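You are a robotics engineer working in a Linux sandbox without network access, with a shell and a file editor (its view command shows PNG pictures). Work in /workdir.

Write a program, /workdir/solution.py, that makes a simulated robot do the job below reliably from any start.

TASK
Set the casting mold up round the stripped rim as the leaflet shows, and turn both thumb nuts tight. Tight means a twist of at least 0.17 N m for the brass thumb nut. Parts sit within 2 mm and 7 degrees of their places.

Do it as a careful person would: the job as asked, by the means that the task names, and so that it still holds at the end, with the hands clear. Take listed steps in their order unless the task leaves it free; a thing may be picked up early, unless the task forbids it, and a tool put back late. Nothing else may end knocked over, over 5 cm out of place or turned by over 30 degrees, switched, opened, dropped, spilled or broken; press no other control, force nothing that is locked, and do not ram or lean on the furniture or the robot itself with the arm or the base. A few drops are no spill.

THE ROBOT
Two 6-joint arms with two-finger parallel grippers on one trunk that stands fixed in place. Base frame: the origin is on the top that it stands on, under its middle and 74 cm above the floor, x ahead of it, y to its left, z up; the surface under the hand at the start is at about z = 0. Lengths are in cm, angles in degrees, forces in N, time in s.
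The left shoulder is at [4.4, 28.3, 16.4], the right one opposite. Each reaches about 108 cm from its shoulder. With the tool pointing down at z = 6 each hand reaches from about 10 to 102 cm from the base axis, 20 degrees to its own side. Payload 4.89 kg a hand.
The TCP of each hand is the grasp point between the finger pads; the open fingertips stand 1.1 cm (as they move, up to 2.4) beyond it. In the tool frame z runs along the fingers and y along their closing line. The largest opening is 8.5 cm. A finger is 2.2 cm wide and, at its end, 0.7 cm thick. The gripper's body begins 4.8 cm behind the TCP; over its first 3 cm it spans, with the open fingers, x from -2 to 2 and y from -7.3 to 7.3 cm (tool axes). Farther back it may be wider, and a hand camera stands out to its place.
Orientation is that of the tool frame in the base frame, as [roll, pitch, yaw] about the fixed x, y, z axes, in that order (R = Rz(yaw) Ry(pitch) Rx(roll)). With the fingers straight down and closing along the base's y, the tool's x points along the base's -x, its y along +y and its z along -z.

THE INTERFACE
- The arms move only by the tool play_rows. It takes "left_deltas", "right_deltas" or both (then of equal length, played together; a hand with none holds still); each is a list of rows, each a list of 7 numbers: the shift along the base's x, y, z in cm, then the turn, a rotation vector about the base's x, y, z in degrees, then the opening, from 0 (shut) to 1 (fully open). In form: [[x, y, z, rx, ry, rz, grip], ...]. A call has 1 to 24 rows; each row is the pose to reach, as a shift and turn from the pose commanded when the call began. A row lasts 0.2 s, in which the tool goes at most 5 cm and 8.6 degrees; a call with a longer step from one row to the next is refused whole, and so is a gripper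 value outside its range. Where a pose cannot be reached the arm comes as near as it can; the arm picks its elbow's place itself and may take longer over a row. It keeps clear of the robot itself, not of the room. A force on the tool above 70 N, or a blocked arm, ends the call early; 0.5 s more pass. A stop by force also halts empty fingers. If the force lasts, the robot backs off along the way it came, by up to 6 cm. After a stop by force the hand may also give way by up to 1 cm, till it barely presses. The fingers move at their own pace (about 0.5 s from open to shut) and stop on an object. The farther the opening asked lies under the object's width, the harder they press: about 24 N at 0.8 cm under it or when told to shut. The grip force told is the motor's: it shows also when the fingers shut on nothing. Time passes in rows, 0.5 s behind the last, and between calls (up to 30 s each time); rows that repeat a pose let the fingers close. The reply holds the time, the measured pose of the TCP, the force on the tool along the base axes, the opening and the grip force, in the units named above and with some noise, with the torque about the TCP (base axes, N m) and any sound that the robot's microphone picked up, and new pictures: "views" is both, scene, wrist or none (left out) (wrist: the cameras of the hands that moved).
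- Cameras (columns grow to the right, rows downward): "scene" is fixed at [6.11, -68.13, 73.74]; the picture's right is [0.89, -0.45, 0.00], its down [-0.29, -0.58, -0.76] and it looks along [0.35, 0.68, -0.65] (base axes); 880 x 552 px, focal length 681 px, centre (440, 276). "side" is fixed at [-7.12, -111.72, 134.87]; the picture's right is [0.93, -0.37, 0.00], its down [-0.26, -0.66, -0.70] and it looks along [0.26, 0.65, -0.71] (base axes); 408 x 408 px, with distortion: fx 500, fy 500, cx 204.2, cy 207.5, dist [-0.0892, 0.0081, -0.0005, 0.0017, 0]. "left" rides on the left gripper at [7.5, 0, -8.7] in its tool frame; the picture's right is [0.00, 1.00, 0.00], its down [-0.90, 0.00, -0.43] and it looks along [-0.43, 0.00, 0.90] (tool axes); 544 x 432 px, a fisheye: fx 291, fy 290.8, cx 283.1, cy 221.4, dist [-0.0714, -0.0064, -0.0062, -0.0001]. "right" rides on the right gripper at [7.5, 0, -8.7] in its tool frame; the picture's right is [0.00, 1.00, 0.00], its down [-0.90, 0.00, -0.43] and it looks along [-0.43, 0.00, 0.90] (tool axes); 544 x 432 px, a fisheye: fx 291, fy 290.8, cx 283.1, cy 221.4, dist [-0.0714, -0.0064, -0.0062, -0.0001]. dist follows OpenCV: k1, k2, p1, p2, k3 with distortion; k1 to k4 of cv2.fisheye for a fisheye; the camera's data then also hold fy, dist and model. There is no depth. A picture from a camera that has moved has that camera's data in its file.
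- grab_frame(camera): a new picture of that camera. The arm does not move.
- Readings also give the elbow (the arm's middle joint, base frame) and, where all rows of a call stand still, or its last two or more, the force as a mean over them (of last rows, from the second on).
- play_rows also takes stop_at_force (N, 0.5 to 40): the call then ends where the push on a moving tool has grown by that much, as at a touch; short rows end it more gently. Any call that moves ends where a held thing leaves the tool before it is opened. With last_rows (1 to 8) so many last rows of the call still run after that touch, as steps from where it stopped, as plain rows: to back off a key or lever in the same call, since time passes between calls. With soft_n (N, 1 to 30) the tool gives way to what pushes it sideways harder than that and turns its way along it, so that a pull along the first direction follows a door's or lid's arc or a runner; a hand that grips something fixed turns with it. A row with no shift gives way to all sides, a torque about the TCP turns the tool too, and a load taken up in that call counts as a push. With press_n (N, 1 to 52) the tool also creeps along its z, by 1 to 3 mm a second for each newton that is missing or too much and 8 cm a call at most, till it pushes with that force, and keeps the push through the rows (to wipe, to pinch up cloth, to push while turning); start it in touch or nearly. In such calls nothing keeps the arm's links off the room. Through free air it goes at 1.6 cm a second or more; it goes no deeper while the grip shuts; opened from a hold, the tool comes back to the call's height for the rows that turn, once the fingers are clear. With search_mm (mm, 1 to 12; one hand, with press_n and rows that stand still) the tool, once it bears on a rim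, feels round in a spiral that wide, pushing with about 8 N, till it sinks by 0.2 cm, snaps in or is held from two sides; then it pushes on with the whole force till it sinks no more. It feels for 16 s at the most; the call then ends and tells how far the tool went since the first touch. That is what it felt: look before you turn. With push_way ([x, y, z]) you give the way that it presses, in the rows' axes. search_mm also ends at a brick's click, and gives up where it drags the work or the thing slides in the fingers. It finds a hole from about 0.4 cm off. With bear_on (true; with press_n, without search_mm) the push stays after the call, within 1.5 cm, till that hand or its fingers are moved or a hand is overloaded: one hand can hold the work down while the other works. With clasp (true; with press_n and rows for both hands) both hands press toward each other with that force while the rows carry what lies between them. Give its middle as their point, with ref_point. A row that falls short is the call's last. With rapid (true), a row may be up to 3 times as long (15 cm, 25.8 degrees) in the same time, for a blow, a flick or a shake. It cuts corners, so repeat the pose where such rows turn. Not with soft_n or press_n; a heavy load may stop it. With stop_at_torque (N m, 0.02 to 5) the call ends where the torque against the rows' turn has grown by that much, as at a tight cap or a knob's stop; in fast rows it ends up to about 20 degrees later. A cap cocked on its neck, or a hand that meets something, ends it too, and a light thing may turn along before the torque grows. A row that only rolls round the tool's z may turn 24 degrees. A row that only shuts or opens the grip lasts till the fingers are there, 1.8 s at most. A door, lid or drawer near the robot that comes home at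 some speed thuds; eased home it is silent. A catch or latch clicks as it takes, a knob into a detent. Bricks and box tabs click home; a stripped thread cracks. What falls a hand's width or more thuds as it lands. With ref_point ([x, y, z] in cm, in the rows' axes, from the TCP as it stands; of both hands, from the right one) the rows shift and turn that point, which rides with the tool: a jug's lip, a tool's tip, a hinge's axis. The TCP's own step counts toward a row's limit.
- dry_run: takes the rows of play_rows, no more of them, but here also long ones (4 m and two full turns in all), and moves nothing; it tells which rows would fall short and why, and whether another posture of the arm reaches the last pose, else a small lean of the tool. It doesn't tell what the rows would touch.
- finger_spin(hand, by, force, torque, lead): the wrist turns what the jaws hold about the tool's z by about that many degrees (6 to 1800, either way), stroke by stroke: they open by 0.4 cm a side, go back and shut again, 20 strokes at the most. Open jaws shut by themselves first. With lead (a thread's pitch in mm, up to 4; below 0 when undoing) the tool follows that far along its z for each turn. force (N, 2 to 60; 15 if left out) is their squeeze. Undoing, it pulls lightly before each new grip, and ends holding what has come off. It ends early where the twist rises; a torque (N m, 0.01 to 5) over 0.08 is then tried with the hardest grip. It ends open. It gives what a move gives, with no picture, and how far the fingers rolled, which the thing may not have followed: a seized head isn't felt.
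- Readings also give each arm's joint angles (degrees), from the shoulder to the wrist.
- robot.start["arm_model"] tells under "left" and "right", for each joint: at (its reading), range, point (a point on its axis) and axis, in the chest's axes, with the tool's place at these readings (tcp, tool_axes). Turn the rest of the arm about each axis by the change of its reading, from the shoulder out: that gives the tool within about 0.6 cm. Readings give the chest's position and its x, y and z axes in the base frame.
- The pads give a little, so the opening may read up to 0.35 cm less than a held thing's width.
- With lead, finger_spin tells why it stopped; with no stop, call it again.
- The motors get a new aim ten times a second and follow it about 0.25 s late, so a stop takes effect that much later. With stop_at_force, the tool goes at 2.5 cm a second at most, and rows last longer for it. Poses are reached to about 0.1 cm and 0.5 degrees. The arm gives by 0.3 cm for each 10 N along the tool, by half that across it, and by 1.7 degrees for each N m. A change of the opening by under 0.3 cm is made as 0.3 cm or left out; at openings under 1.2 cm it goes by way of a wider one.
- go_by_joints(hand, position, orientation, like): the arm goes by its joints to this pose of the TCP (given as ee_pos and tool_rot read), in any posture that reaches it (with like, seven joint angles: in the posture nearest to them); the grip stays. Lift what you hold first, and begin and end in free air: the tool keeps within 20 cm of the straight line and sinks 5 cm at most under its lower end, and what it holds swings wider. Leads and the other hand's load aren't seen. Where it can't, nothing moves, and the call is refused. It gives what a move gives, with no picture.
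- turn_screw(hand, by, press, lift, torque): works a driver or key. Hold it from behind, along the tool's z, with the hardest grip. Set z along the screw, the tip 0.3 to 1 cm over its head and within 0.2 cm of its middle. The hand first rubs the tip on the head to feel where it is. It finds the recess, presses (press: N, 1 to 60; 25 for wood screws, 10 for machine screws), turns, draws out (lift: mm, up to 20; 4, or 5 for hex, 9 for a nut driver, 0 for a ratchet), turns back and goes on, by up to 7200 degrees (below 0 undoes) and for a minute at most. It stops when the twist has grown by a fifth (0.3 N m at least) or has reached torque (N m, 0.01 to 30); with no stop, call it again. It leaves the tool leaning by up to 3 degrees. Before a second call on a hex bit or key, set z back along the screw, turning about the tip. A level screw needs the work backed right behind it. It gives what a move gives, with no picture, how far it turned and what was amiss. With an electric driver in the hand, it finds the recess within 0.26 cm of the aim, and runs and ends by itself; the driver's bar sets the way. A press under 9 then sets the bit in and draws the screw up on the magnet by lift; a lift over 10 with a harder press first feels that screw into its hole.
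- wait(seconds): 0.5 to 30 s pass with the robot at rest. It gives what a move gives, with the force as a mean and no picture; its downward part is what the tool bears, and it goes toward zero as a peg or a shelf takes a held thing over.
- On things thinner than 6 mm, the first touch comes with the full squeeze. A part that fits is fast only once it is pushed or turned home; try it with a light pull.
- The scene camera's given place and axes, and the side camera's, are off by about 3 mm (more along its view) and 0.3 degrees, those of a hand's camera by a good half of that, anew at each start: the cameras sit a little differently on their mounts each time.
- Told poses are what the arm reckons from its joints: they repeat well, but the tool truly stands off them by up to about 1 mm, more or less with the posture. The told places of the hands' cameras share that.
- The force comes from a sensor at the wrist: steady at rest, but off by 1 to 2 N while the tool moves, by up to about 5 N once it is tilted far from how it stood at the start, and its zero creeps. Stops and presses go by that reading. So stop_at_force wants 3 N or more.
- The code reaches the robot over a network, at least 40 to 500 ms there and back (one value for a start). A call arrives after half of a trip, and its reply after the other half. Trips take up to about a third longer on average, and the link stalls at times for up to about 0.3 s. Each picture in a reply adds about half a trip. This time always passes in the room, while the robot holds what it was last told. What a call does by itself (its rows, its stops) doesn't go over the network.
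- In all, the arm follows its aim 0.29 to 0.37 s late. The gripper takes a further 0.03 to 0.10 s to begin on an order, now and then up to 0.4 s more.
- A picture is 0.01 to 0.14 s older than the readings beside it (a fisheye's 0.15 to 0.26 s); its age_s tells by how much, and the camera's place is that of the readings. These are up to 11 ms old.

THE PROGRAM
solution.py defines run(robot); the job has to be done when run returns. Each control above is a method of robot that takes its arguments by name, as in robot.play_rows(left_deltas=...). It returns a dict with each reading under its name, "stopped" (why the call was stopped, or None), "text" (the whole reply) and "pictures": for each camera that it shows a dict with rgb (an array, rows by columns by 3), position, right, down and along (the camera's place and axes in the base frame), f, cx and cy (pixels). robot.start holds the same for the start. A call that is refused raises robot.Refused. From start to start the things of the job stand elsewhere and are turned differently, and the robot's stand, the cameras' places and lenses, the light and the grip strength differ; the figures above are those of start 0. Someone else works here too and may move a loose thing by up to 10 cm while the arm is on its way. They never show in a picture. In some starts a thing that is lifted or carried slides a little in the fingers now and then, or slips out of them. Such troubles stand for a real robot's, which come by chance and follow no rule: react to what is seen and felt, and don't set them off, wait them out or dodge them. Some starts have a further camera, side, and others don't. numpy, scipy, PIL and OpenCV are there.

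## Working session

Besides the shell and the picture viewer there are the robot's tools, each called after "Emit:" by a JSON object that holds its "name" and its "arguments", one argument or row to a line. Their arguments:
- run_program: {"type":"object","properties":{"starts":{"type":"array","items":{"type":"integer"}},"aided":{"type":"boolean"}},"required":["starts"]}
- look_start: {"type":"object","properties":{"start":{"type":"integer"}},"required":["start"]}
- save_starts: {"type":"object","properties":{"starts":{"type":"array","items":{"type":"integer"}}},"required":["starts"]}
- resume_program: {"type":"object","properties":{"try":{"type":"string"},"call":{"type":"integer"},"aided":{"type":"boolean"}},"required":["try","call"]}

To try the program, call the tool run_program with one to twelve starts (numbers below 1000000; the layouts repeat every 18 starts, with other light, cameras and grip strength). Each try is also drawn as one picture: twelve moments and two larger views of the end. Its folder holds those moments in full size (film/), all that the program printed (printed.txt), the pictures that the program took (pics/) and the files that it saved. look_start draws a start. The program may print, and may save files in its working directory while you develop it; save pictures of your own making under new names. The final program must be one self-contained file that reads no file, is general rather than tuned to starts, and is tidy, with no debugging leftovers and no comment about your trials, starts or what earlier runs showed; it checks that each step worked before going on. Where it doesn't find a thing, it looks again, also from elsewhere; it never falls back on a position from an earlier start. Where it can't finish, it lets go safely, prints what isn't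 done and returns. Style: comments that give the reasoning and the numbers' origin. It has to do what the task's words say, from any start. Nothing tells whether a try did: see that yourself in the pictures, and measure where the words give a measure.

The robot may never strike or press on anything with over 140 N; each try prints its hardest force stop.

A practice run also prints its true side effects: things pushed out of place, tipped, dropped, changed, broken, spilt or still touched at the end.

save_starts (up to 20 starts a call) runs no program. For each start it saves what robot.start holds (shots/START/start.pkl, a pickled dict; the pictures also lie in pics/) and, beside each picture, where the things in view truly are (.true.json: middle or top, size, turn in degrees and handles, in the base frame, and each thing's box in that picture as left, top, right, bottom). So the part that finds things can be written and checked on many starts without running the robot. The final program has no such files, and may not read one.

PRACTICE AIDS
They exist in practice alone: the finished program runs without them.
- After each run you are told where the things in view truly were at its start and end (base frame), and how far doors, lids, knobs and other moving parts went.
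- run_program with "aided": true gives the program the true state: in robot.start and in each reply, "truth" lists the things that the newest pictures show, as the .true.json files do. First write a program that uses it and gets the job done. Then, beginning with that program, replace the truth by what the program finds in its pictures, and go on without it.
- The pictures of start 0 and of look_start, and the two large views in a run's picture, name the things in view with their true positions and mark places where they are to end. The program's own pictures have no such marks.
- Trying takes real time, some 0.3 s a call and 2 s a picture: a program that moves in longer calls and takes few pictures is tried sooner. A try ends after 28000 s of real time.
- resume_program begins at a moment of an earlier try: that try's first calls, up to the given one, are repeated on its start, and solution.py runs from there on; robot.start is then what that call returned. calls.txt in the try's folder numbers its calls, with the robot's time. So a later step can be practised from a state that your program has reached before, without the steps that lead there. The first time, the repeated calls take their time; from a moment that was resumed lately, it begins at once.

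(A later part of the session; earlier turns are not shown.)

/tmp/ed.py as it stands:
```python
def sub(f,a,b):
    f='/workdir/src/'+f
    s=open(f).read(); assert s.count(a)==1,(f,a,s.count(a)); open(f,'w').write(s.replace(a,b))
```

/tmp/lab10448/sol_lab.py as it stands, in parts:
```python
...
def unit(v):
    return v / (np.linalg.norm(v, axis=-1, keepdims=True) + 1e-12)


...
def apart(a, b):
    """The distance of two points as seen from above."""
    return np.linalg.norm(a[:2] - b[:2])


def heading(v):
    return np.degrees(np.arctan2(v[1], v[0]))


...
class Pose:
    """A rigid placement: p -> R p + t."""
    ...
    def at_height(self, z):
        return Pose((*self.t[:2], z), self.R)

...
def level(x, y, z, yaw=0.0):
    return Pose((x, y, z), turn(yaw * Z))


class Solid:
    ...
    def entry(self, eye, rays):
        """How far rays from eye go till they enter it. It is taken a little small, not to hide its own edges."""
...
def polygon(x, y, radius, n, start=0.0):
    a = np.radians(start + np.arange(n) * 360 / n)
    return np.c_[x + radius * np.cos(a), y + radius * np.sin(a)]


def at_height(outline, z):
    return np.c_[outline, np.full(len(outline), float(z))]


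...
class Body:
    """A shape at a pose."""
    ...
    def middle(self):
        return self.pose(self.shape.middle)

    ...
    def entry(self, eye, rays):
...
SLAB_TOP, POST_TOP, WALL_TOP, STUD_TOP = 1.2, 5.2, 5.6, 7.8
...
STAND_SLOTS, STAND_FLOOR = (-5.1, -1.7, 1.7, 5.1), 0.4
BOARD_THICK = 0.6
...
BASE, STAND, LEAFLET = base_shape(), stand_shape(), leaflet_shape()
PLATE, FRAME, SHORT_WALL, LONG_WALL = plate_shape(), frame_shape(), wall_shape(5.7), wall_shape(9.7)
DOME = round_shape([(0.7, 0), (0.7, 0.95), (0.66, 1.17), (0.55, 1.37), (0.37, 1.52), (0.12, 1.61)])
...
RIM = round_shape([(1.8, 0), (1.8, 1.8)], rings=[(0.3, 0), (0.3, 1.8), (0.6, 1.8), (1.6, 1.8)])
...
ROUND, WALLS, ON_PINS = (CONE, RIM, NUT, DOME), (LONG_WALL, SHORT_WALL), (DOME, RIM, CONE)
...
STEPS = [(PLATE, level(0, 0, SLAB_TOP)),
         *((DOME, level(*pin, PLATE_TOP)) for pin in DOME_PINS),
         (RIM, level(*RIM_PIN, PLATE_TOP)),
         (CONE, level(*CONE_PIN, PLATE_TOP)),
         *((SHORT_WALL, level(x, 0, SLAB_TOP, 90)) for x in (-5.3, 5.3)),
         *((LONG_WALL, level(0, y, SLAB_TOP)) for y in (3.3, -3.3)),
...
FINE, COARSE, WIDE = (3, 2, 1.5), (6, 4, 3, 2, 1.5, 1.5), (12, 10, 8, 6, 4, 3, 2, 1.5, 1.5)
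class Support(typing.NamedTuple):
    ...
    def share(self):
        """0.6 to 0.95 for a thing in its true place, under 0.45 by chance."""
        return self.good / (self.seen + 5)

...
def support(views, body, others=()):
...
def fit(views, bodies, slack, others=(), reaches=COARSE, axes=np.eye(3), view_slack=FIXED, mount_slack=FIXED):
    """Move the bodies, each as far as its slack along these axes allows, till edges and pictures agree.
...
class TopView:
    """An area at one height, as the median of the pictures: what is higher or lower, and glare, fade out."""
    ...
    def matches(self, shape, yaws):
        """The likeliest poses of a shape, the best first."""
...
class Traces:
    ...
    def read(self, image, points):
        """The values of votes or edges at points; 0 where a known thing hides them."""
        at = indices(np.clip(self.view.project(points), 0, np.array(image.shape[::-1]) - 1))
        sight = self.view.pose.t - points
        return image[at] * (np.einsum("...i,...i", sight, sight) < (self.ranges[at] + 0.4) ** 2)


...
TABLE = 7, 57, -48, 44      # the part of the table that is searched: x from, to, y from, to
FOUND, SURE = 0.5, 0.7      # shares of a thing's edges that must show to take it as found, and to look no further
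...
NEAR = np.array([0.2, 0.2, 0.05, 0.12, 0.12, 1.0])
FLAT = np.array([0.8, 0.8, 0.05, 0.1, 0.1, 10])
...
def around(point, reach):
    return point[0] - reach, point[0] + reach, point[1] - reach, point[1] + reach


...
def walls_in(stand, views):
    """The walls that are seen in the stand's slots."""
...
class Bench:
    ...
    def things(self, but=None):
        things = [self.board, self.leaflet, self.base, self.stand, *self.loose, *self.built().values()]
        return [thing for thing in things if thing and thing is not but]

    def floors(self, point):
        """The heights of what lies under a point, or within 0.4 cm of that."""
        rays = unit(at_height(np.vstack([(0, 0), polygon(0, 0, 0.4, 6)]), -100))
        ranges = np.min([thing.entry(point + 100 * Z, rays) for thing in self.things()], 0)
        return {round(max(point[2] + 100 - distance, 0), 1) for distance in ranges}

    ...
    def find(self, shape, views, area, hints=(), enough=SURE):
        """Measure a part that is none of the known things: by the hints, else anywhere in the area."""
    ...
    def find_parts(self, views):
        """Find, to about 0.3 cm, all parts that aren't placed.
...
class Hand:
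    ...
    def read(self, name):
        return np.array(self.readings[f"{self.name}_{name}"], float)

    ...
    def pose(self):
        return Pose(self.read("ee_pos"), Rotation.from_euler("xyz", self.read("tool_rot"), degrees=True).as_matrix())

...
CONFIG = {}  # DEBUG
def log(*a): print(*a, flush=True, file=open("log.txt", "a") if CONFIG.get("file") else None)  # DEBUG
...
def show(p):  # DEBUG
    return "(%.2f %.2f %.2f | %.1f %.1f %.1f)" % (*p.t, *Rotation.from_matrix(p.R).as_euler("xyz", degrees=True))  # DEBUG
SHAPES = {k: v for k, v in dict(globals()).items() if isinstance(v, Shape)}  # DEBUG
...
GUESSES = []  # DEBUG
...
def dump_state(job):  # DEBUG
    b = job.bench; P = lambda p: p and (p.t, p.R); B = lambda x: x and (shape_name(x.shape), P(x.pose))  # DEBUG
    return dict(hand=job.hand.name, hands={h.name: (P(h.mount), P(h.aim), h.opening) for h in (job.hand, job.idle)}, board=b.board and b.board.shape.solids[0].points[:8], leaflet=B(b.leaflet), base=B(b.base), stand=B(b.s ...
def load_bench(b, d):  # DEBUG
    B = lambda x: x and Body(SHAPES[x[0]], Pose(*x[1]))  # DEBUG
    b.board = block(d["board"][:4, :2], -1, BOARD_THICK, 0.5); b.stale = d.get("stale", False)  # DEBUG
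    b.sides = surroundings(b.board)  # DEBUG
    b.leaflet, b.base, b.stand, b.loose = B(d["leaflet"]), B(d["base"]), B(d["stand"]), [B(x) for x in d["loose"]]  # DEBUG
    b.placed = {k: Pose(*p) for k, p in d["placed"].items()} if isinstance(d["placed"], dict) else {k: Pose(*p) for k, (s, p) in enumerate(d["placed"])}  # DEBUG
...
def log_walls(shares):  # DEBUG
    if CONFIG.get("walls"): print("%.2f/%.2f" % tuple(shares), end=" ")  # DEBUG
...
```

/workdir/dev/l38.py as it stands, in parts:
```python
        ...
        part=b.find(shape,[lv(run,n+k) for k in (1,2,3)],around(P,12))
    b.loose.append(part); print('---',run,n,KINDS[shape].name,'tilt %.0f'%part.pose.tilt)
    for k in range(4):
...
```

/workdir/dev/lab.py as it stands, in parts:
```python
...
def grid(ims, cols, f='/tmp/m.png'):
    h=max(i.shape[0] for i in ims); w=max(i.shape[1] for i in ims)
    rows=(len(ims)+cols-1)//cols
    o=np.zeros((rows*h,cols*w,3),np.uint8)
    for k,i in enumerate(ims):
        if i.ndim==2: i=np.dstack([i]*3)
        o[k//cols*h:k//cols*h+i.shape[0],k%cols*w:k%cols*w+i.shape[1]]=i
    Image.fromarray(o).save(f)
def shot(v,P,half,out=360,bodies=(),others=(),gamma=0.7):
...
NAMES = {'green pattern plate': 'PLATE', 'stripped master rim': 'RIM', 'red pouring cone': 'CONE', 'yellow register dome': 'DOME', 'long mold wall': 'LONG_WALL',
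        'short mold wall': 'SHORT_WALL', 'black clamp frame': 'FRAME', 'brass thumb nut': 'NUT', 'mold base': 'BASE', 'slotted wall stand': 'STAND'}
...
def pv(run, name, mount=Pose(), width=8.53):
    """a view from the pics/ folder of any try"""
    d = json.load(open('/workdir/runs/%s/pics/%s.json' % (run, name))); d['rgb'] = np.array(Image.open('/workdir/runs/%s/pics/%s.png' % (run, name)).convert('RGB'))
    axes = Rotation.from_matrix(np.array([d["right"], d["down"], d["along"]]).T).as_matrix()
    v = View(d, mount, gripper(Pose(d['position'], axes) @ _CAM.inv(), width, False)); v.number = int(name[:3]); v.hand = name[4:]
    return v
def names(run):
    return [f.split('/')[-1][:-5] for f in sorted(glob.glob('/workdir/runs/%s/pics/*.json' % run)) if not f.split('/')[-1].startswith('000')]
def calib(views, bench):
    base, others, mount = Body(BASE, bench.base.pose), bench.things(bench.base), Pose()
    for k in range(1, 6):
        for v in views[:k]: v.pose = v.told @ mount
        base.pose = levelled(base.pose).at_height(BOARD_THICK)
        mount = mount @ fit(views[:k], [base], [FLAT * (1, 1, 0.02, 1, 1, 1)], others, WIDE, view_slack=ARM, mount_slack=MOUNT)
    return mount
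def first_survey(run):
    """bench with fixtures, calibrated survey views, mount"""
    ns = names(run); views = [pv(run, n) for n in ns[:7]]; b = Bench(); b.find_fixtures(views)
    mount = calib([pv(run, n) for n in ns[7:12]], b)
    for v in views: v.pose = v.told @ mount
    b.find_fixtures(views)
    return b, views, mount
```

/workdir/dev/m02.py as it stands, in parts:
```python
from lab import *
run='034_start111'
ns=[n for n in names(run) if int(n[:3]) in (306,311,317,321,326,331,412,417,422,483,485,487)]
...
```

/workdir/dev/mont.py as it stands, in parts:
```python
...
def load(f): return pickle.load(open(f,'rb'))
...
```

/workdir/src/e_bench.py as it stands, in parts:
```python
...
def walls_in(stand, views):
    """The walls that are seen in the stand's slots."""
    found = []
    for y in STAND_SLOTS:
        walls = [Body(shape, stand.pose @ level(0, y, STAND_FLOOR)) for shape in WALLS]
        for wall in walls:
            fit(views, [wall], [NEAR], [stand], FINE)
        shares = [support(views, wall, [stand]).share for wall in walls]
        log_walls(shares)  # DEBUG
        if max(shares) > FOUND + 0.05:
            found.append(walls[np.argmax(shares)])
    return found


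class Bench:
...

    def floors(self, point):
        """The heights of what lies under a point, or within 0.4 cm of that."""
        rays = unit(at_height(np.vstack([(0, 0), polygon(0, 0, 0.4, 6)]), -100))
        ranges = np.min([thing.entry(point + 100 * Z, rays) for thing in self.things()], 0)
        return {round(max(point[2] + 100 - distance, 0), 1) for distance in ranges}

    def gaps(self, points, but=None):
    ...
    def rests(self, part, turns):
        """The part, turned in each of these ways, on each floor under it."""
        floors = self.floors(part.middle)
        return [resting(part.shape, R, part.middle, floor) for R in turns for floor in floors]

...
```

View /tmp/m.png

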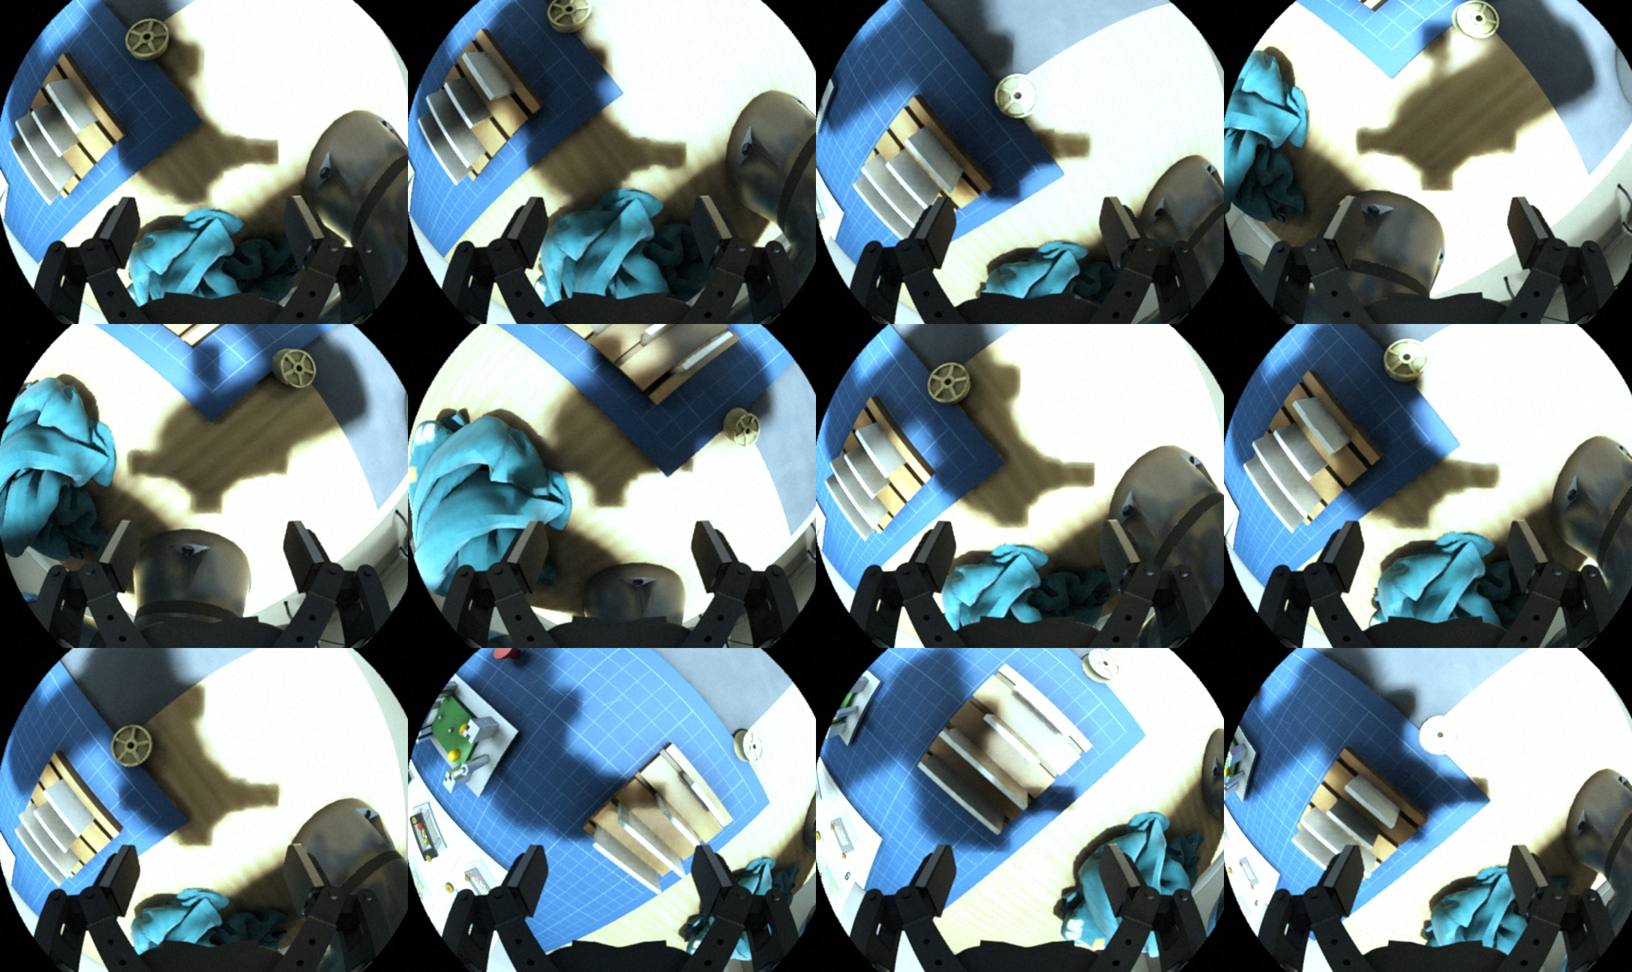

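```bash
cd /workdir/dev; cat > m03.py <<'E'
from lab import *
CONFIG['keep']=1; CONFIG['quiet']=1
run='034_start111'
b,views,mount=first_survey(run); b.find_parts(views)
b.loose=[p for p in b.loose if p.shape not in (RIM,DOME,PLATE)]; b.placed={k:STEPS[k][1] for k in range(3)}
N={int(n[:3]):n for n in names(run)}
mr=calib([pv(run,N[k]) for k in (121,124,126,128,132)],b); print(show(mr))
pickle.dump((dump_state(types.SimpleNamespace(bench=b,hand=types.SimpleNamespace(name='right',mount=mr,aim=Pose(),opening=8),idle=types.SimpleNamespace(name='left',mount=mount,aim=Pose(),opening=8),load=None,twisted={}))),open('/tmp/b111.pkl','wb'))
T=np.array([16.9,17.9,1.3])
for ks,at in (((306,311,317),(17,27)),((321,326,331),(17,27)),((412,417,422),(15,27)),((426,431,435),(15,27)),((151,153,155,157,159,162,164),None),((169,171,173,175,177,179,181),None),((208,210,212,214,216,218,220),None),((225,227,229,231,233,235,237),None)):
    vs=[pv(run,N[k],mr) for k in ks]; GUESSES.clear()
    f=b.find(RIM,vs,around(np.array(at),13.8) if at else TABLE, enough=SURE if at else 0.55)
    print(ks, f and (show(f.pose), f.middle.round(1)))
    for g in sorted(GUESSES,key=lambda g:-g[0])[:4]+[g for g in GUESSES if np.linalg.norm(g[-1].middle-T)<1.5][:4]: print('    ',np.round(g[:3],2), int(g[3]),g[4], g[-1].middle.round(1), 'tilt %.0f'%g[-1].pose.tilt)
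E
python3 m03.py
```

```text
(0.04 -0.03 0.36 | -0.2 0.1 0.2)
(306, 311, 317) ('(17.13 17.92 0.53 | 0.0 -14.0 -0.2)', array([16.9, 17.9,  1.4]))
     [1.26 0.84 0.83] 0 False [16.9 17.9  1.4] tilt 14
     [1.24 0.83 0.83] 0 False [16.9 17.9  1.3] tilt 14
     [1.13 0.61 0.79] 1 True [16.7 17.8  0.9] tilt 0
     [1.12 0.6  0.78] 1 True [16.7 17.9  0.9] tilt 0
     [1.26 0.84 0.83] 0 False [16.9 17.9  1.4] tilt 14
     [1.01 0.5  0.76] 1 True [16.9 17.8  0.9] tilt 0
     [1.11 0.61 0.73] 1 True [16.7 17.8  0.9] tilt 0
     [0.86 0.38 0.77] 0 True [16.8 18.1  1.8] tilt 90
(321, 326, 331) ('(17.09 17.96 0.53 | -7.1 7.3 -173.7)', array([17. , 17.8,  1.4]))
     [1.11 0.5  0.97] 0 True [28.1 20.8  2.9] tilt 0
     [1.1  0.61 0.99] 1 False [15.7 36.7  0.2] tilt 56
     [1.09 0.6  0.98] 1 False [16.9 36.5  0.7] tilt 56
     [1.07 0.58 0.98] 1 False [17.1 36.4  0.7] tilt 56
     [1.06 0.5  0.87] 1 True [17.  17.8  0.9] tilt 0
     [0.92 0.42 0.79] 0 True [17.  18.1  1.8] tilt 90
     [0.96 0.45 0.82] 0 True [17.1 18.   1.8] tilt 90
     [0.9  0.39 0.82] 0 True [16.8 18.   1.8] tilt 90
(412, 417, 422) ('(17.11 17.93 0.53 | 0.2 -13.5 -0.1)', array([16.9, 17.9,  1.4]))
     [1.25 0.84 0.84] 0 False [16.9 17.9  1.4] tilt 13
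     [1.16 0.64 0.79] 1 True [16.7 17.9  1. ] tilt 0
     [1.15 0.62 0.79] 1 True [16.7 17.9  1. ] tilt 0
     [1.15 0.62 0.79] 1 True [16.7 17.9  1. ] tilt 0
     [1.25 0.84 0.84] 0 False [16.9 17.9  1.4] tilt 13
     [1.15 0.62 0.79] 1 True [16.7 17.9  1. ] tilt 0
     [1.15 0.62 0.79] 1 True [16.7 17.9  1. ] tilt 0
     [0.86 0.39 0.74] 0 True [16.4 17.9  1.8] tilt 90
(426, 431, 435) ('(17.12 17.90 0.51 | -0.4 -13.9 -0.2)', array([16.9, 17.9,  1.4]))
     [1.3  0.9  0.81] 0 False [16.9 17.9  1.4] tilt 14
     [1.29 0.89 0.81] 0 False [16.9 17.9  1.4] tilt 14
     [1.05 0.53 0.78] 1 True [16.7 17.9  0.9] tilt 0
     [1.04 0.51 0.8 ] 1 True [16.7 17.9  0.9] tilt 0
     [1.3  0.9  0.81] 0 False [16.9 17.9  1.4] tilt 14
     [1.02 0.5  0.78] 1 True [16.7 17.9  0.9] tilt 0
     [1.04 0.52 0.78] 1 True [16.7 17.9  0.9] tilt 0
     [0.9  0.41 0.79] 0 True [16.7 17.9  1.8] tilt 90
(151, 153, 155, 157, 159, 162, 164) None
     [1.08 0.6  0.98] 2 False [50.8 30.8  4.1] tilt 127
     [1.03 0.55 0.96] 2 False [47.3 29.8  6.4] tilt 129
     [0.99 0.5  0.97] 2 False [ 9.7 27.9 15.9] tilt 161
     [0.97 0.49 0.97] 2 False [48.7 30.3  3.7] tilt 50
(169, 171, 173, 175, 177, 179, 181) None
     [1.11 0.63 0.98] 2 False [ 57.4 -45.5   5.4] tilt 131
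     [1.07 0.58 0.99] 2 False [ 42.6 -47.1   2.4] tilt 124
     [1.05 0.55 0.99] 2 False [ 57.1 -45.5   5.6] tilt 141
     [1.02 0.53 0.98] 2 False [ 57.1 -45.5   5.7] tilt 141
(208, 210, 212, 214, 216, 218, 220) ('(35.89 -47.41 1.81 | -90.0 -39.7 109.2)', array([ 35. , -47.7,   1.8]))
     [1.1  0.53 0.95] 0 True [ 35.  -47.7   1.8] tilt 90
     [1.03 0.54 0.98] 1 False [34.5 13.6  2.2] tilt 177
     [1.01 0.53 0.96] 2 False [ 34.9 -47.3   2.3] tilt 90
     [0.97 0.41 0.91] 0 True [57.8 28.5  1.8] tilt 90
(225, 227, 229, 231, 233, 235, 237) None
     [1.04 0.47 0.94] 0 True [12.4 36.8  1.8] tilt 90
     [1.01 0.44 0.94] 0 True [12.3 36.9  1.8] tilt 90
     [0.99 0.45 0.89] 0 True [12.1 36.6  1.8] tilt 90
     [0.99 0.41 0.89] 0 True [11.4 36.6  0.9] tilt 0
```

```bash
cd /workdir; ls runs | sed 's/_start.*//' | uniq -c | tr '\n' ' '; echo; grep -h "^  find" runs/027_*/log.txt | head -3; python3 - <<'E'
import re,glob,collections,numpy as np
D=collections.defaultdict(list)
for f in glob.glob('/workdir/runs/02[678]_*/log.txt')+glob.glob('/workdir/runs/03[0-3]_*/log.txt'):
    L=open(f).read().split('\n')
    for i,l in enumerate(L):
        m=re.match(r"  find (\d+) (\w+) guesses (\d+) \['([\d.]+)/([\d.]+)",l)
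        if m: D[m[2]].append((float(m[5]),float(m[4]),f.split('/')[-2],int(m[1])))
for k,v in D.items():
    s=np.array([x[0] for x in v]); print(k,len(s),np.percentile(s,[0,2,5,10,25,50]).round(2), sorted(v)[:4])
E
nproc; free -g | head -2
```

```text
      1 002       1 003       1 004       1 005      12 006       1 007       1 008       1 009       1 010       1 011       1 012       1 013       1 014       4 015       4 016       4 017       4 018       4 019       4 020       4 021      12 022       4 023      12 024       1 025       4 026       8 027       8 028       1 029       1 030       1 031       1 032       8 033      12 034 
  find 13 PLATE guesses 2 ['1.38/0.79 t0', '1.27/0.79free t1']
  find 17 PLATE guesses 2 ['1.40/0.79 t0', '1.40/0.79 t0']
  find 20 DOME guesses 2 ['1.45/0.88 t0', '1.35/0.88free t2']
PLATE 111 [0.52 0.65 0.67 0.7  0.75 0.8 ] [(0.52, 0.98, '033_start69', 19), (0.59, 1.13, '033_start62', 25), (0.65, 1.18, '032_start55', 7), (0.66, 1.13, '033_start62', 22)]
DOME 130 [0.61 0.72 0.77 0.82 0.87 0.91] [(0.61, 1.11, '033_start64', 27), (0.64, 1.1, '033_start65', 27), (0.7, 1.16, '027_start101', 27), (0.73, 1.23, '033_start62', 42)]
RIM 72 [0.69 0.71 0.79 0.81 0.89 0.91] [(0.69, 1.3, '033_start62', 49), (0.7, 1.27, '033_start64', 43), (0.72, 1.27, '027_start105', 43), (0.79, 1.34, '033_start67', 45)]
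CONE 74 [0.64 0.68 0.7  0.73 0.79 0.82] [(0.64, 1.23, '033_start67', 52), (0.67, 1.24, '033_start65', 56), (0.69, 1.14, '028_start55', 91), (0.69, 1.21, '028_start57', 71)]
SHORT_WALL 145 [0.6  0.71 0.73 0.76 0.8  0.85] [(0.6, 1.13, '026_start46', 67), (0.64, 1.01, '033_start64', 63), (0.67, 1.21, '027_start103', 53), (0.71, 1.08, '033_start64', 66)]
LONG_WALL 220 [0.51 0.53 0.56 0.65 0.78 0.85] [(0.51, 0.82, '026_start53', 116), (0.51, 0.82, '026_start53', 119), (0.52, 0.93, '026_start53', 122), (0.53, 0.87, '026_start53', 104)]
FRAME 66 [0.56 0.63 0.72 0.75 0.81 0.87] [(0.56, 1.02, '026_start45', 109), (0.59, 1.05, '026_start45', 112), (0.71, 1.17, '026_start52', 98), (0.72, 1.21, '033_start64', 160)]
NUT 165 [0.66 0.69 0.72 0.76 0.81 0.85] [(0.66, 1.13, '033_start62', 138), (0.66, 1.15, '033_start62', 151), (0.68, 1.13, '028_start59', 157), (0.69, 1.23, '033_start67', 110)]
2
               total        used        free      shared  buff/cache   available
Mem:               3           0           3           0           0           3
```

```bash
cd /workdir/dev; cat > m04.py <<'E'
from lab import *
from multiprocessing import Pool
CONFIG['keep']=1; CONFIG['quiet']=1
run='034_start111'
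d=pickle.load(open('/tmp/b111.pkl','rb')); b=Bench(); load_bench(b,d); mr=Pose(*d['hands']['right'][0])
N={int(n[:3]):n for n in names(run)}
# triples and rough targets
TR=[((134,137,139),(38.3,-47.9)),((142,144,146),(38.3,-47.9)),((185,187,189),(40,-47)),((192,194,196),(52,-52)),((199,201,203),(55,-50)),((274,276,278),(35,-47.7)),((280,282,284),(35,-47.7)),
((306,311,317),(14,35)),((321,326,331),(14,35)),((368,370,372),(35,-47.7)),((374,376,378),(42,-55)),((412,417,422),(12,35)),((470,472,474),(30,12)),((477,479,481),(33,12)),((483,485,487),(25,16)),((496,498,501),(22,20))]
def job(a):
    ks,at=a
    vs=[pv(run,N[k],mr) for k in ks]; GUESSES.clear()
    f=b.find(RIM,vs,around(np.array(at),13.8))
    s='%s %s\n'%(ks, f and (f.middle.round(1), 'tilt %.0f'%f.pose.tilt, support(vs,f,b.things()).share.round(2)))
    for g in [g for g in sorted(GUESSES,key=lambda g:-g[0]) if not g[3]][:2]: s+='     %s %s %s tilt %.0f\n'%(np.round(g[:3],2),g[4], g[-1].middle.round(1), g[-1].pose.tilt)
    return s
for s in Pool(4).map(job,TR): print(s,end='')
E
time python3 m04.py
```

```text
(134, 137, 139) (array([ 53. , -48.9,   1.8]), 'tilt 127', np.float64(0.53))
     [1.   0.5  0.99] False [ 53.  -48.9   1.8] tilt 127
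     [0.98 0.39 0.98] True [ 49.5 -58.4   0.9] tilt 180
(142, 144, 146) (array([ 52. , -48.6,   2.2]), 'tilt 135', np.float64(0.48))
     [1.01 0.42 0.99] True [ 46.3 -47.6   1.8] tilt 90
     [1.   0.51 0.99] False [ 52.  -48.6   2.2] tilt 135
(185, 187, 189) (array([ 52.9, -53.3,   1.8]), 'tilt 126', np.float64(0.55))
     [1.03 0.54 0.99] False [ 52.9 -53.3   1.8] tilt 126
     [0.98 0.38 0.99] True [ 45.4 -53.7   1.8] tilt 90
(192, 194, 196) None
     [1.03 0.44 0.98] True [ 64.9 -58.6   1.8] tilt 90
     [1.03 0.44 0.98] True [ 65.  -58.6   1.8] tilt 90
(199, 201, 203) None
     [1.02 0.42 0.99] True [ 49.3 -61.2   1.8] tilt 90
     [0.98 0.38 0.99] True [ 49.3 -61.2   1.8] tilt 90
(274, 276, 278) None
     [1.02 0.43 0.98] True [ 45.2 -54.7   1.8] tilt 90
     [1.01 0.42 0.98] True [ 45.5 -55.    0.9] tilt 180
(280, 282, 284) None
     [0.98 0.41 0.95] True [ 35.9 -58.8   0.9] tilt 180
     [0.94 0.36 0.96] True [ 44.  -46.9   0.9] tilt 180
(306, 311, 317) None
     [1.03 0.44 0.98] True [ 3.1 36.9  1.8] tilt 90
     [0.95 0.36 0.99] True [ 3.9 36.8  1.8] tilt 90
(321, 326, 331) None
     [0.98 0.49 0.98] False [16.9 35.5  2. ] tilt 57
     [0.89 0.39 0.81] True [15.1 37.5  1.8] tilt 90
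(368, 370, 372) None
     [1.06 0.47 0.99] True [ 46.7 -54.2   1.8] tilt 90
     [1.01 0.42 0.98] True [ 46.7 -54.3   1.8] tilt 90
(374, 376, 378) None
     [1.03 0.44 0.98] True [ 34.  -60.5   1.8] tilt 90
     [1.02 0.43 0.98] True [ 34.  -60.5   1.8] tilt 90
(412, 417, 422) None
     [0.98 0.38 0.99] True [ 6.1 35.6  1.8] tilt 90
     [0.94 0.38 0.92] True [19.2 37.6  0.9] tilt 180
(470, 472, 474) (array([25.7, 16. ,  4.2]), 'tilt 112', np.float64(0.52))
     [0.96 0.55 0.82] False [25.7 16.   4.2] tilt 112
     [0.93 0.52 0.83] False [25.9 16.4  4.6] tilt 112
(477, 479, 481) None
     [0.98 0.42 0.87] True [26.1 16.1  2.9] tilt 0
     [0.96 0.41 0.9 ] True [25.9 16.3  3.8] tilt 90
(483, 485, 487) (array([29. , 18. ,  3.4]), 'tilt 95', np.float64(0.66))
     [1.   0.58 0.83] False [29.  18.   3.4] tilt 95
     [0.97 0.47 0.79] True [26.8 15.8  3.8] tilt 90
(496, 498, 501) (array([16.9, 17.9,  1.4]), 'tilt 168', np.float64(0.69))
     [0.92 0.6  0.65] False [16.9 17.9  1.4] tilt 168
     [0.91 0.59 0.64] False [16.9 17.9  1.3] tilt 13
real	2m2.287s
user	3m53.628s
sys	0m3.978s
```

```bash
cd /workdir; ls shots | tr '\n' ' '; ls shots/3 shots/3/pics; head -c 600 shots/3/pics/000_scene.true.json; echo; cat dev/l48.py; for r in runs/02[124678]_* runs/033_*; do echo -n "$(basename $r):$(ls $r/pics | wc -l) "; done
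```

```text
0 1 10 11 12 13 14 15 16 17 2 3 4 5 6 7 8 9 shots/3:
pics
start.pkl

shots/3/pics:
000_left.json
000_left.png
000_left.true.json
000_right.json
000_right.png
000_right.true.json
000_scene.json
000_scene.png
000_scene.true.json
000_side.json
000_side.png
000_side.true.json
{"time_s": 0.0, "things": [{"name": "green pattern plate", "centre": [44.3, 9.5, 1.5], "size": [9.9, 5.9, 1.8], "yaw": -90.0, "tilt": 0, "foot_top_z": [0.6, 2.4], "box": [374, 391, 429, 465]}, {"name": "stripped master rim", "centre": [16.9, 17.9, 1.3], "size": [3.6, 3.4, 1.8], "yaw": -137.0, "tilt": 14, "foot_top_z": [-0.2, 2.8], "box": [577, 410, 604, 435]}, {"name": "red pouring cone", "centre": [27.2, -8.4, 2.2], "size": [2.4, 2.4, 3.2], "yaw": -134.0, "tilt": 0, "foot_top_z": [0.6, 3.8], "box": [462, 272, 478, 288]}, {"name": "yellow register dome", "centre": [35.5, 7.5, 1.4], "size": [1.
from lab import *
import time, re
def load_survey(run):
    vs=[lv(run,n) for n in range(1,8)]
    f='/workdir/runs/%s/log.txt'%run
    l=[l for l in open(f if os.path.exists(f) else f.replace('log','printed')) if l.startswith('mount')][0]
    m=[float(x) for x in l.split('(')[1].split(')')[0].replace('|','').split()]
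    mount=Pose(m[:3],Rotation.from_euler('xyz',m[3:],degrees=True).as_matrix())
    truth=[]
    for v in vs:
        v.pose=v.told@mount
        for t in v.truth:
            if not any(t['name']==u['name'] and np.linalg.norm(np.array(t['centre'])-u['centre'])<0.5 for u in truth): truth.append(t)
    return vs,truth
RUNS=[os.path.basename(d) for d in sorted(glob.glob('/workdir/runs/02[0-36]_start*')+glob.glob('/workdir/runs/019_start*')+glob.glob('/workdir/runs/018_start*'))]
if __name__=='__main__':
  CONFIG['keep']=1
  runs=RUNS[int(sys.argv[1])::2] if sys.argv[1] in '01' else sys.argv[1].split(',')
  for run in runs:
    vs,truth=load_survey(run); b=Bench(); t0=time.time()
    b.find_fixtures(vs); t1=time.time(); GUESSES.clear()
    T={t['name']:np.array(t['centre']) for t in truth}
    out=['stand %s'%(b.stand and (b.stand.middle-T['slotted wall stand'])[:2].round(2)),'leaf %s'%(b.leaflet and b.leaflet.pose.t[:2].round(1))]
    out.append('base %s %.2f stand %.2f'%((b.base.middle-T.get('mold base',0))[:2].round(2),support(vs,b.base).share,support(vs,b.stand).share))
    if len(sys.argv)>2: CONFIG['walls']=1; walls_in(b.stand,vs); CONFIG['walls']=0
    if len(sys.argv)<3:
      b.find_parts(vs)
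      for t in truth:
        if NAMES.get(t['name']) in (None,'BASE','STAND'): continue
        sh=SHAPES[NAMES[t['name']]]; c=[p for p in b.loose if p.shape is sh]
        p=min(c,key=lambda p:apart(p.middle,np.array(t['centre'])),default=None)
        g=[g for g in GUESSES if p and apart(g[5].middle,p.middle)<0.01 and g[5].shape is sh]
        bad=p is None or apart(p.middle,np.array(t['centre']))>0.6 or abs(p.pose.tilt-t['tilt'])>20 and sh in (CONE,DOME,PLATE)
        if bad or (g and g[-1][1]<0.6): out.append(('!!' if bad else '')+NAMES[t['name']][:3]+(' %.2f'%g[-1][1] if g else '')+(' %s/%s t%.0f/%.0f'%(p and p.middle.round(1),t['centre'],p.pose.tilt if p else -1,t['tilt']) if bad else ''))
    print(run,'t %.0f %.0f'%(t1-t0,time.time()-t1),len(GUESSES),' '.join(out),flush=True)
021_start26:306 021_start27:132 021_start28:300 021_start29:294 022_start31:32 022_start32:32 022_start34:32 022_start35:32 022_start37:32 022_start38:32 022_start39:32 022_start40:32 022_start41:32 022_start42:32 022_start44:32 022_start45:32 024_start0:8 024_start12:8 024_start26:8 024_start29:8 024_start31:8 024_start32:8 024_start34:8 024_start35:8 024_start37:8 024_start46:8 024_start49:8 024_start50:8 026_start45:290 026_start46:242 026_start52:260 026_start53:294 027_start100:218 027_start101:212 027_start102:212 027_start103:222 027_start104:212 027_start105:268 027_start106:212 027_start107:212 028_start54:298 028_start55:342 028_start56:272 028_start57:330 028_start58:274 028_start59:346 028_start60:280 028_start61:272 033_start62:314 033_start63:276 033_start64:372 033_start65:280 033_start66:254 033_start67:258 033_start68:254 033_start69:290 
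```

```bash
cd /workdir/dev; cat > m05.py <<'E'
from lab import *
from multiprocessing import Pool
import time
CONFIG['keep']=1; CONFIG['quiet']=1
RUNS=[os.path.basename(d) for p in ('021','022','026','027','028','033','034') for d in sorted(glob.glob('/workdir/runs/%s_start*'%p))]
def truth(run):
    k=int(run.split('start')[1])%18; T={}
    for f in glob.glob('/workdir/shots/%d/pics/*.true.json'%k):
        for t in json.load(open(f))['things']:
            if NAMES.get(t['name']) not in (None,'BASE','STAND'): T[(t['name'],tuple(t['centre']))]=t
    return list(T.values())
def cached(run):
    f='/tmp/sv_%s.pkl'%run
    if not os.path.exists(f):
        b,views,mount=first_survey(run)
        ns=types.SimpleNamespace
        pickle.dump(dump_state(ns(bench=b,hand=ns(name='left',mount=mount,aim=Pose(),opening=8),idle=ns(name='right',mount=None,aim=Pose(),opening=8),load=None,twisted={})),open(f,'wb'))
    d=pickle.load(open(f,'rb')); b=Bench(); load_bench(b,d); m=Pose(*d['hands']['left'][0])
    return b,[pv(run,n,m) for n in names(run)[:7]]
def job(run):
    b,vs=cached(run); GUESSES.clear(); t0=time.time()
    b.find_parts(vs); out=[]
    for t in truth(run):
        sh=SHAPES[NAMES[t['name']]]; c=np.array(t['centre'])
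        p=min((p for p in b.loose if p.shape is sh),key=lambda p:apart(p.middle,c),default=None)
        g=[g for g in GUESSES if p and g[5].shape is sh and apart(g[5].middle,p.middle)<0.01]
        bad=p is None or apart(p.middle,c)>0.7
        if bad or sh is RIM or (g and g[-1][1]<0.56): out.append(('!!' if bad else '')+NAMES[t['name']][:3]+(' %.2f'%g[-1][1] if g else '')+(' t%.0f/%.0f'%(p.pose.tilt,t['tilt']) if p and (t['tilt'] or p.pose.tilt>5) else '')+(' %s/%s'%(p and p.middle.round(1),c) if bad else ''))
    print(run,'L%d'%(int(run.split('start')[1])%18),'t%.0f'%(time.time()-t0),len(GUESSES),' '.join(out),flush=True)
if __name__=='__main__':
    runs=[r for r in RUNS if len(sys.argv)<2 or str(int(r.split('start')[1])%18) in sys.argv[1].split(',')]
    Pool(2).map(job,runs,1)
E
timeout 570 python3 m05.py 2>&1 | tail -70
```

```text
021_start26 L8 t7 16 RIM 0.91 t180/0
021_start27 L9 t7 16 RIM 0.63
021_start28 L10 t7 16 RIM 0.91 t180/0
021_start29 L11 t7 16 RIM 0.86 t180/0
022_start31 L13 t7 16 RIM 0.89 t180/0
022_start32 L14 t7 20 RIM 0.88 t180/0
022_start34 L16 t7 16 RIM 0.89 t180/0 DOM 0.55
022_start35 L17 t7 16 RIM 0.92 t180/0
022_start38 L2 t7 20 RIM 0.84 t180/0
022_start37 L1 t7 16 RIM 0.92 t180/0
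022_start40 L4 t9 16 RIM 0.86 t180/0
022_start39 L3 t36 120 RIM 0.58 t90/14
022_start41 L5 t19 43 RIM 0.91 t180/0
022_start42 L6 t9 20 RIM 0.90 t180/0
022_start44 L8 t9 16 RIM 0.92 t180/0
022_start45 L9 t8 16 RIM 0.55
026_start45 L9 t8 16 RIM 0.55
026_start46 L10 t8 16 RIM 0.84 t180/0
026_start52 L16 t8 16 RIM 0.81 t180/0
026_start53 L17 t8 16 RIM 0.74
027_start100 L10 t8 16 RIM 0.93 t180/0
027_start101 L11 t7 16 RIM 0.88 t180/0
027_start103 L13 t7 16 RIM 0.86 t180/0
027_start102 L12 t33 140 RIM 0.89 t168/14
027_start104 L14 t7 16 RIM 0.89 t180/0
027_start106 L16 t7 16 RIM 0.89 t180/0
027_start105 L15 t14 38 RIM 0.90 t180/0
027_start107 L17 t7 16 RIM 0.92 t180/0
028_start54 L0 t6 16 RIM 0.91 t180/0
028_start55 L1 t6 16 RIM 0.94 t180/0
028_start56 L2 t6 16 RIM 0.87 t180/0
028_start58 L4 t7 16 RIM 0.92 t180/0
028_start57 L3 t15 31 !!RIM 0.55 t90/14 [ 35.3 -48.5   1.7]/[16.9 17.9  1.3]
028_start59 L5 t14 41 RIM 0.91 t180/0
028_start60 L6 t7 16 RIM 0.93 t180/0
028_start61 L7 t6 16 RIM 0.89 t180/0
033_start62 L8 t6 16 RIM 0.84 t180/0
033_start63 L9 t7 16 RIM 0.89 t180/0
033_start64 L10 t19 43 RIM 0.82 t180/0 !!LON [35.4 22.4  3.3]/[32.  22.5  3.2] !!SHO [28.6 22.5  3.2]/[25.2 22.5  3.2]
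033_start65 L11 t7 16 RIM 0.79 t180/0
033_start66 L12 t8 20 RIM 0.95 t167/14
033_start67 L13 t7 16 RIM 0.73
033_start68 L14 t7 20 RIM 0.91 t180/0
033_start69 L15 t14 38 RIM 0.89 t180/0
034_start108 L0 t8 16 RIM 0.88 t180/0
034_start109 L1 t9 16 RIM 0.89 t180/0
034_start110 L2 t10 16 RIM 0.74
034_start112 L4 t9 16 RIM 0.76
034_start111 L3 t40 117 !!RIM 0.56 t105/14 [ 38.3 -47.9   2.2]/[16.9 17.9  1.3]
034_start113 L5 t18 40 RIM 0.79 t180/0
034_start114 L6 t8 16 RIM 0.94 t180/0
```

```bash
cd /workdir/dev; cat > m06.py <<'E'
from m05 import *
b,vs=cached('033_start64')
print(show(b.stand.pose), support(vs,b.stand).share)
top = TopView(vs, TABLE, BOARD_THICK + SLAB_TOP, 0.2)
poses = top.matches(STAND, range(0, 180, 4))
print([show(p) for p in poses[:4]])
for p in poses[:2]+top.matches(STAND, [heading(poses[0].R[:, 1])])[:1]+[level(30.3,22.5,0.6,90)]:
    body=Body(STAND,p.at_height(0.6)); fit(vs,[body],[FLAT]); CONFIG['walls']=1
    print(show(p),show(body.pose),support(vs,body).share, len(walls_in(body,vs)))
T=Body(STAND,level(30.3,22.5,0.6,90))
grid([shot(v,T.middle,70,400,[b.stand],gamma=1) for v in vs[:3]]+[shot(v,T.middle,70,400,[T],gamma=1) for v in vs[:3]],3)
E
python3 m06.py; sed -n 1,6p ../runs/033_start64/log.txt | cut -c1-250
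```

```text
(30.33 22.52 0.58 | 0.0 -0.1 89.8) 0.7994505494505495
['(30.20 22.60 0.40 | 0.0 0.0 88.0)', '(12.00 -35.20 0.40 | 0.0 0.0 0.0)', '(12.20 26.80 0.40 | 0.0 0.0 0.0)', '(20.20 37.00 0.40 | 0.0 0.0 8.0)']
0.68/0.53 0.66/0.67 0.48/0.62 0.50/0.59 (30.20 22.60 0.40 | 0.0 0.0 88.0) (30.33 22.52 0.58 | 0.0 -0.1 89.8) 0.7994505494505495 4
0.29/0.13 0.26/0.28 0.30/0.26 0.20/0.20 (12.00 -35.20 0.40 | 0.0 0.0 0.0) (12.02 -35.18 0.60 | 0.0 -0.0 -0.1) 0.3638888888888889 0
0.23/0.32 0.26/0.33 0.27/0.30 0.37/0.34 (29.60 22.20 0.40 | 0.0 0.0 178.0) (29.72 21.93 0.66 | -0.0 -0.0 179.7) 0.521203830369357 0
0.68/0.54 0.66/0.67 0.48/0.62 0.50/0.59 (30.30 22.50 0.60 | 0.0 0.0 90.0) (30.33 22.52 0.58 | 0.0 -0.1 89.8) 0.7994505494505495 4
== 0 plate clock None view 0 cpu 0
mount left (-0.01 -0.10 0.08 | -0.1 0.1 0.0) (38.27 -3.99 0.60 | 0.1 0.0 -90.3) 0.79
bench base (38.24 -4.02 0.58 | 0.0 0.1 -90.3) stand (30.33 22.52 0.58 | 0.0 -0.1 89.8) leaflet (51.20 -4.00 0.60 | 0.0 0.0 0.0) board x 17.6
   LONG_WALL 35.4 22.4; SHORT_WALL 32.0 22.6; SHORT_WALL 28.6 22.5; PLATE 46.7 24.0; FRAME 40.3 -26.5; CONE 20.6 14.5; RIM 29.6 5.8 t180; NUT 22.6 -29.9; NUT 22.5 -12.1; DOME 24.1 3.1; DOME 28.3 -2.8
  find 13 PLATE guesses 2 ['1.40/0.81 t0', '1.30/0.81free t0']
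  part (46.66 24.10 0.59 | -0.0 -0.1 63.0) over seat inf
```

View /tmp/m.png

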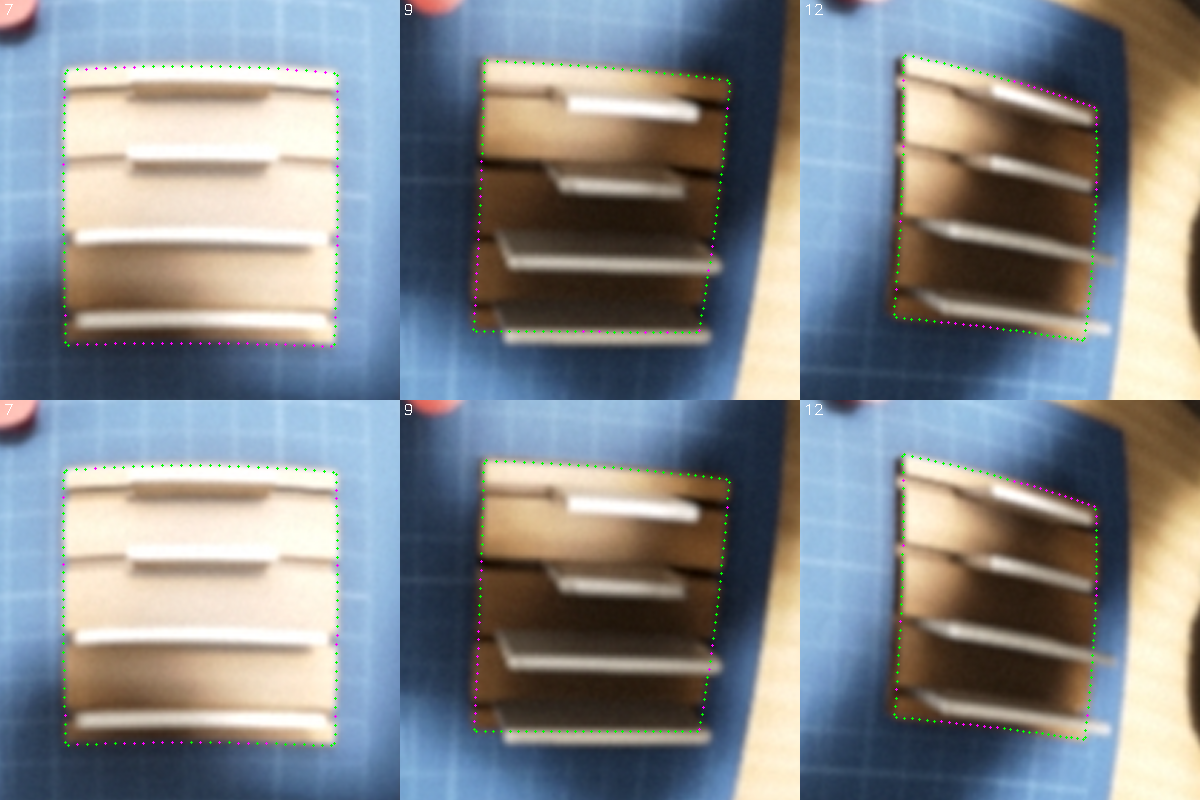

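```bash
cd /workdir/dev; cat > m07.py <<'E'
from m05 import *
def job(run):
    b,vs=cached(run); out=[]
    for y in STAND_SLOTS:
        walls=[Body(s,b.stand.pose@level(0,y,STAND_FLOOR)) for s in WALLS]
        for w in walls: fit(vs,[w],[NEAR],[b.stand],FINE)
        L,Sh=[support(vs,w,[b.stand]) for w in walls]
        out.append((walls[0].middle[0]>30.3,(L.good-Sh.good)/(L.seen-Sh.seen),L.share,Sh.share,run))
    return out
R=sum(Pool(2).map(job,RUNS,1),[])
for long in (True,False):
    r=sorted([x[1:] for x in R if x[0]==long]); print('long' if long else 'short',len(r))
    print(' r',np.percentile([x[0] for x in r],[0,2,10,50,90,98,100]).round(2),' dshare',np.percentile([x[1]-x[2] for x in r],[0,2,10,50,90,98,100]).round(2),' best',np.percentile([max(x[1:3]) for x in r],[0,2,10,50]).round(2))
E
time timeout 570 python3 m07.py
```

```text
long 112
 r [0.65 0.87 1.06 1.21 1.38 1.47 1.82]  dshare [-0.    0.07  0.1   0.14  0.19  0.2   0.24]  best [0.67 0.69 0.76 0.89]
short 112
 r [-0.11 -0.06  0.01  0.14  0.25  0.29  0.42]  dshare [-0.25 -0.23 -0.21 -0.18 -0.14 -0.12 -0.06]  best [0.59 0.64 0.7  0.81]
real	0m59.654s
user	1m43.427s
sys	0m0.733s
```

```bash
cd /workdir/dev; cat ed.py; python3 - <<'E'
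from ed import sub
sub('e_bench', '''        shares = [support(views, wall, [stand]).share for wall in walls]
        log_walls(shares)  # DEBUG
        if max(shares) > FOUND + 0.05:
            found.append(walls[np.argmax(shares)])
''','''        supports = [support(views, wall, [stand]) for wall in walls]
        if max(shown.share for shown in supports) > FOUND + 0.05:
            # Most of a short wall's edges also lie on a long one, so what decides is whether the further ones show.
            found.append(walls[np.argmax([shown.good - FOUND * shown.seen for shown in supports])])
''')
sub('e_bench', '''    def floors(self, point):
        """The heights of what lies under a point, or within 0.4 cm of that."""
        rays = unit(at_height(np.vstack([(0, 0), polygon(0, 0, 0.4, 6)]), -100))
        ranges = np.min([thing.entry(point + 100 * Z, rays) for thing in self.things()], 0)
        return {round(max(point[2] + 100 - distance, 0), 1) for distance in ranges}
''','''    def floors(self, part):
        """The heights of what lies under a part's middle, or so near that the part may rest on its edge."""
        eye, reach = part.middle + 100 * Z, np.clip(0.4 * part.shape.size[1], 0.4, 1.5)
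        rays = unit(at_height(np.vstack([(0, 0), polygon(0, 0, reach, 6)]), -100))
        ranges = np.min([thing.entry(eye, rays) for thing in self.things()], 0)
        return {round(max(eye[2] - distance, 0), 1) for distance in ranges}
''')
sub('e_bench','floors = self.floors(part.middle)','floors = self.floors(part)')
E
grep -n "floors" ../src/*.py; timeout 500 python3 m05.py 3,12,10
```

```text
def sub(f,a,b):
    f='/workdir/src/'+f
    s=open(f).read(); assert s.count(a)==1,(f,a,s.count(a)); open(f,'w').write(s.replace(a,b))
../src/e_bench.py:73:    def floors(self, point):
../src/e_bench.py:159:        floors = self.floors(part.middle)
../src/e_bench.py:160:        return [resting(part.shape, R, part.middle, floor) for R in turns for floor in floors]
021_start28 L10 t9 16 RIM 0.91 t180/0
026_start46 L10 t9 16 RIM 0.84 t180/0
027_start100 L10 t9 16 RIM 0.93 t180/0
022_start39 L3 t36 120 RIM 0.58 t90/14
028_start57 L3 t21 31 !!RIM 0.55 t90/14 [ 35.3 -48.5   1.7]/[16.9 17.9  1.3]
027_start102 L12 t43 140 RIM 0.89 t168/14
033_start66 L12 t10 20 RIM 0.95 t167/14
033_start64 L10 t25 43 RIM 0.82 t180/0 !!LON [35.4 22.4  3.3]/[32.  22.5  3.2] !!SHO [28.6 22.5  3.2]/[25.2 22.5  3.2]
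034_start118 L10 t9 16 RIM 0.92 t180/0
034_start111 L3 t39 117 !!RIM 0.56 t105/14 [ 38.3 -47.9   2.2]/[16.9 17.9  1.3]Traceback (most recent call last):
  File "<stdin>", line 2, in <module>
  File "/workdir/dev/ed.py", line 3, in sub
    s=open(f).read(); assert s.count(a)==1,(f,a,s.count(a)); open(f,'w').write(s.replace(a,b))
      ~~~~^^^
FileNotFoundError: [Errno 2] No such file or directory: '/workdir/src/e_bench'
```

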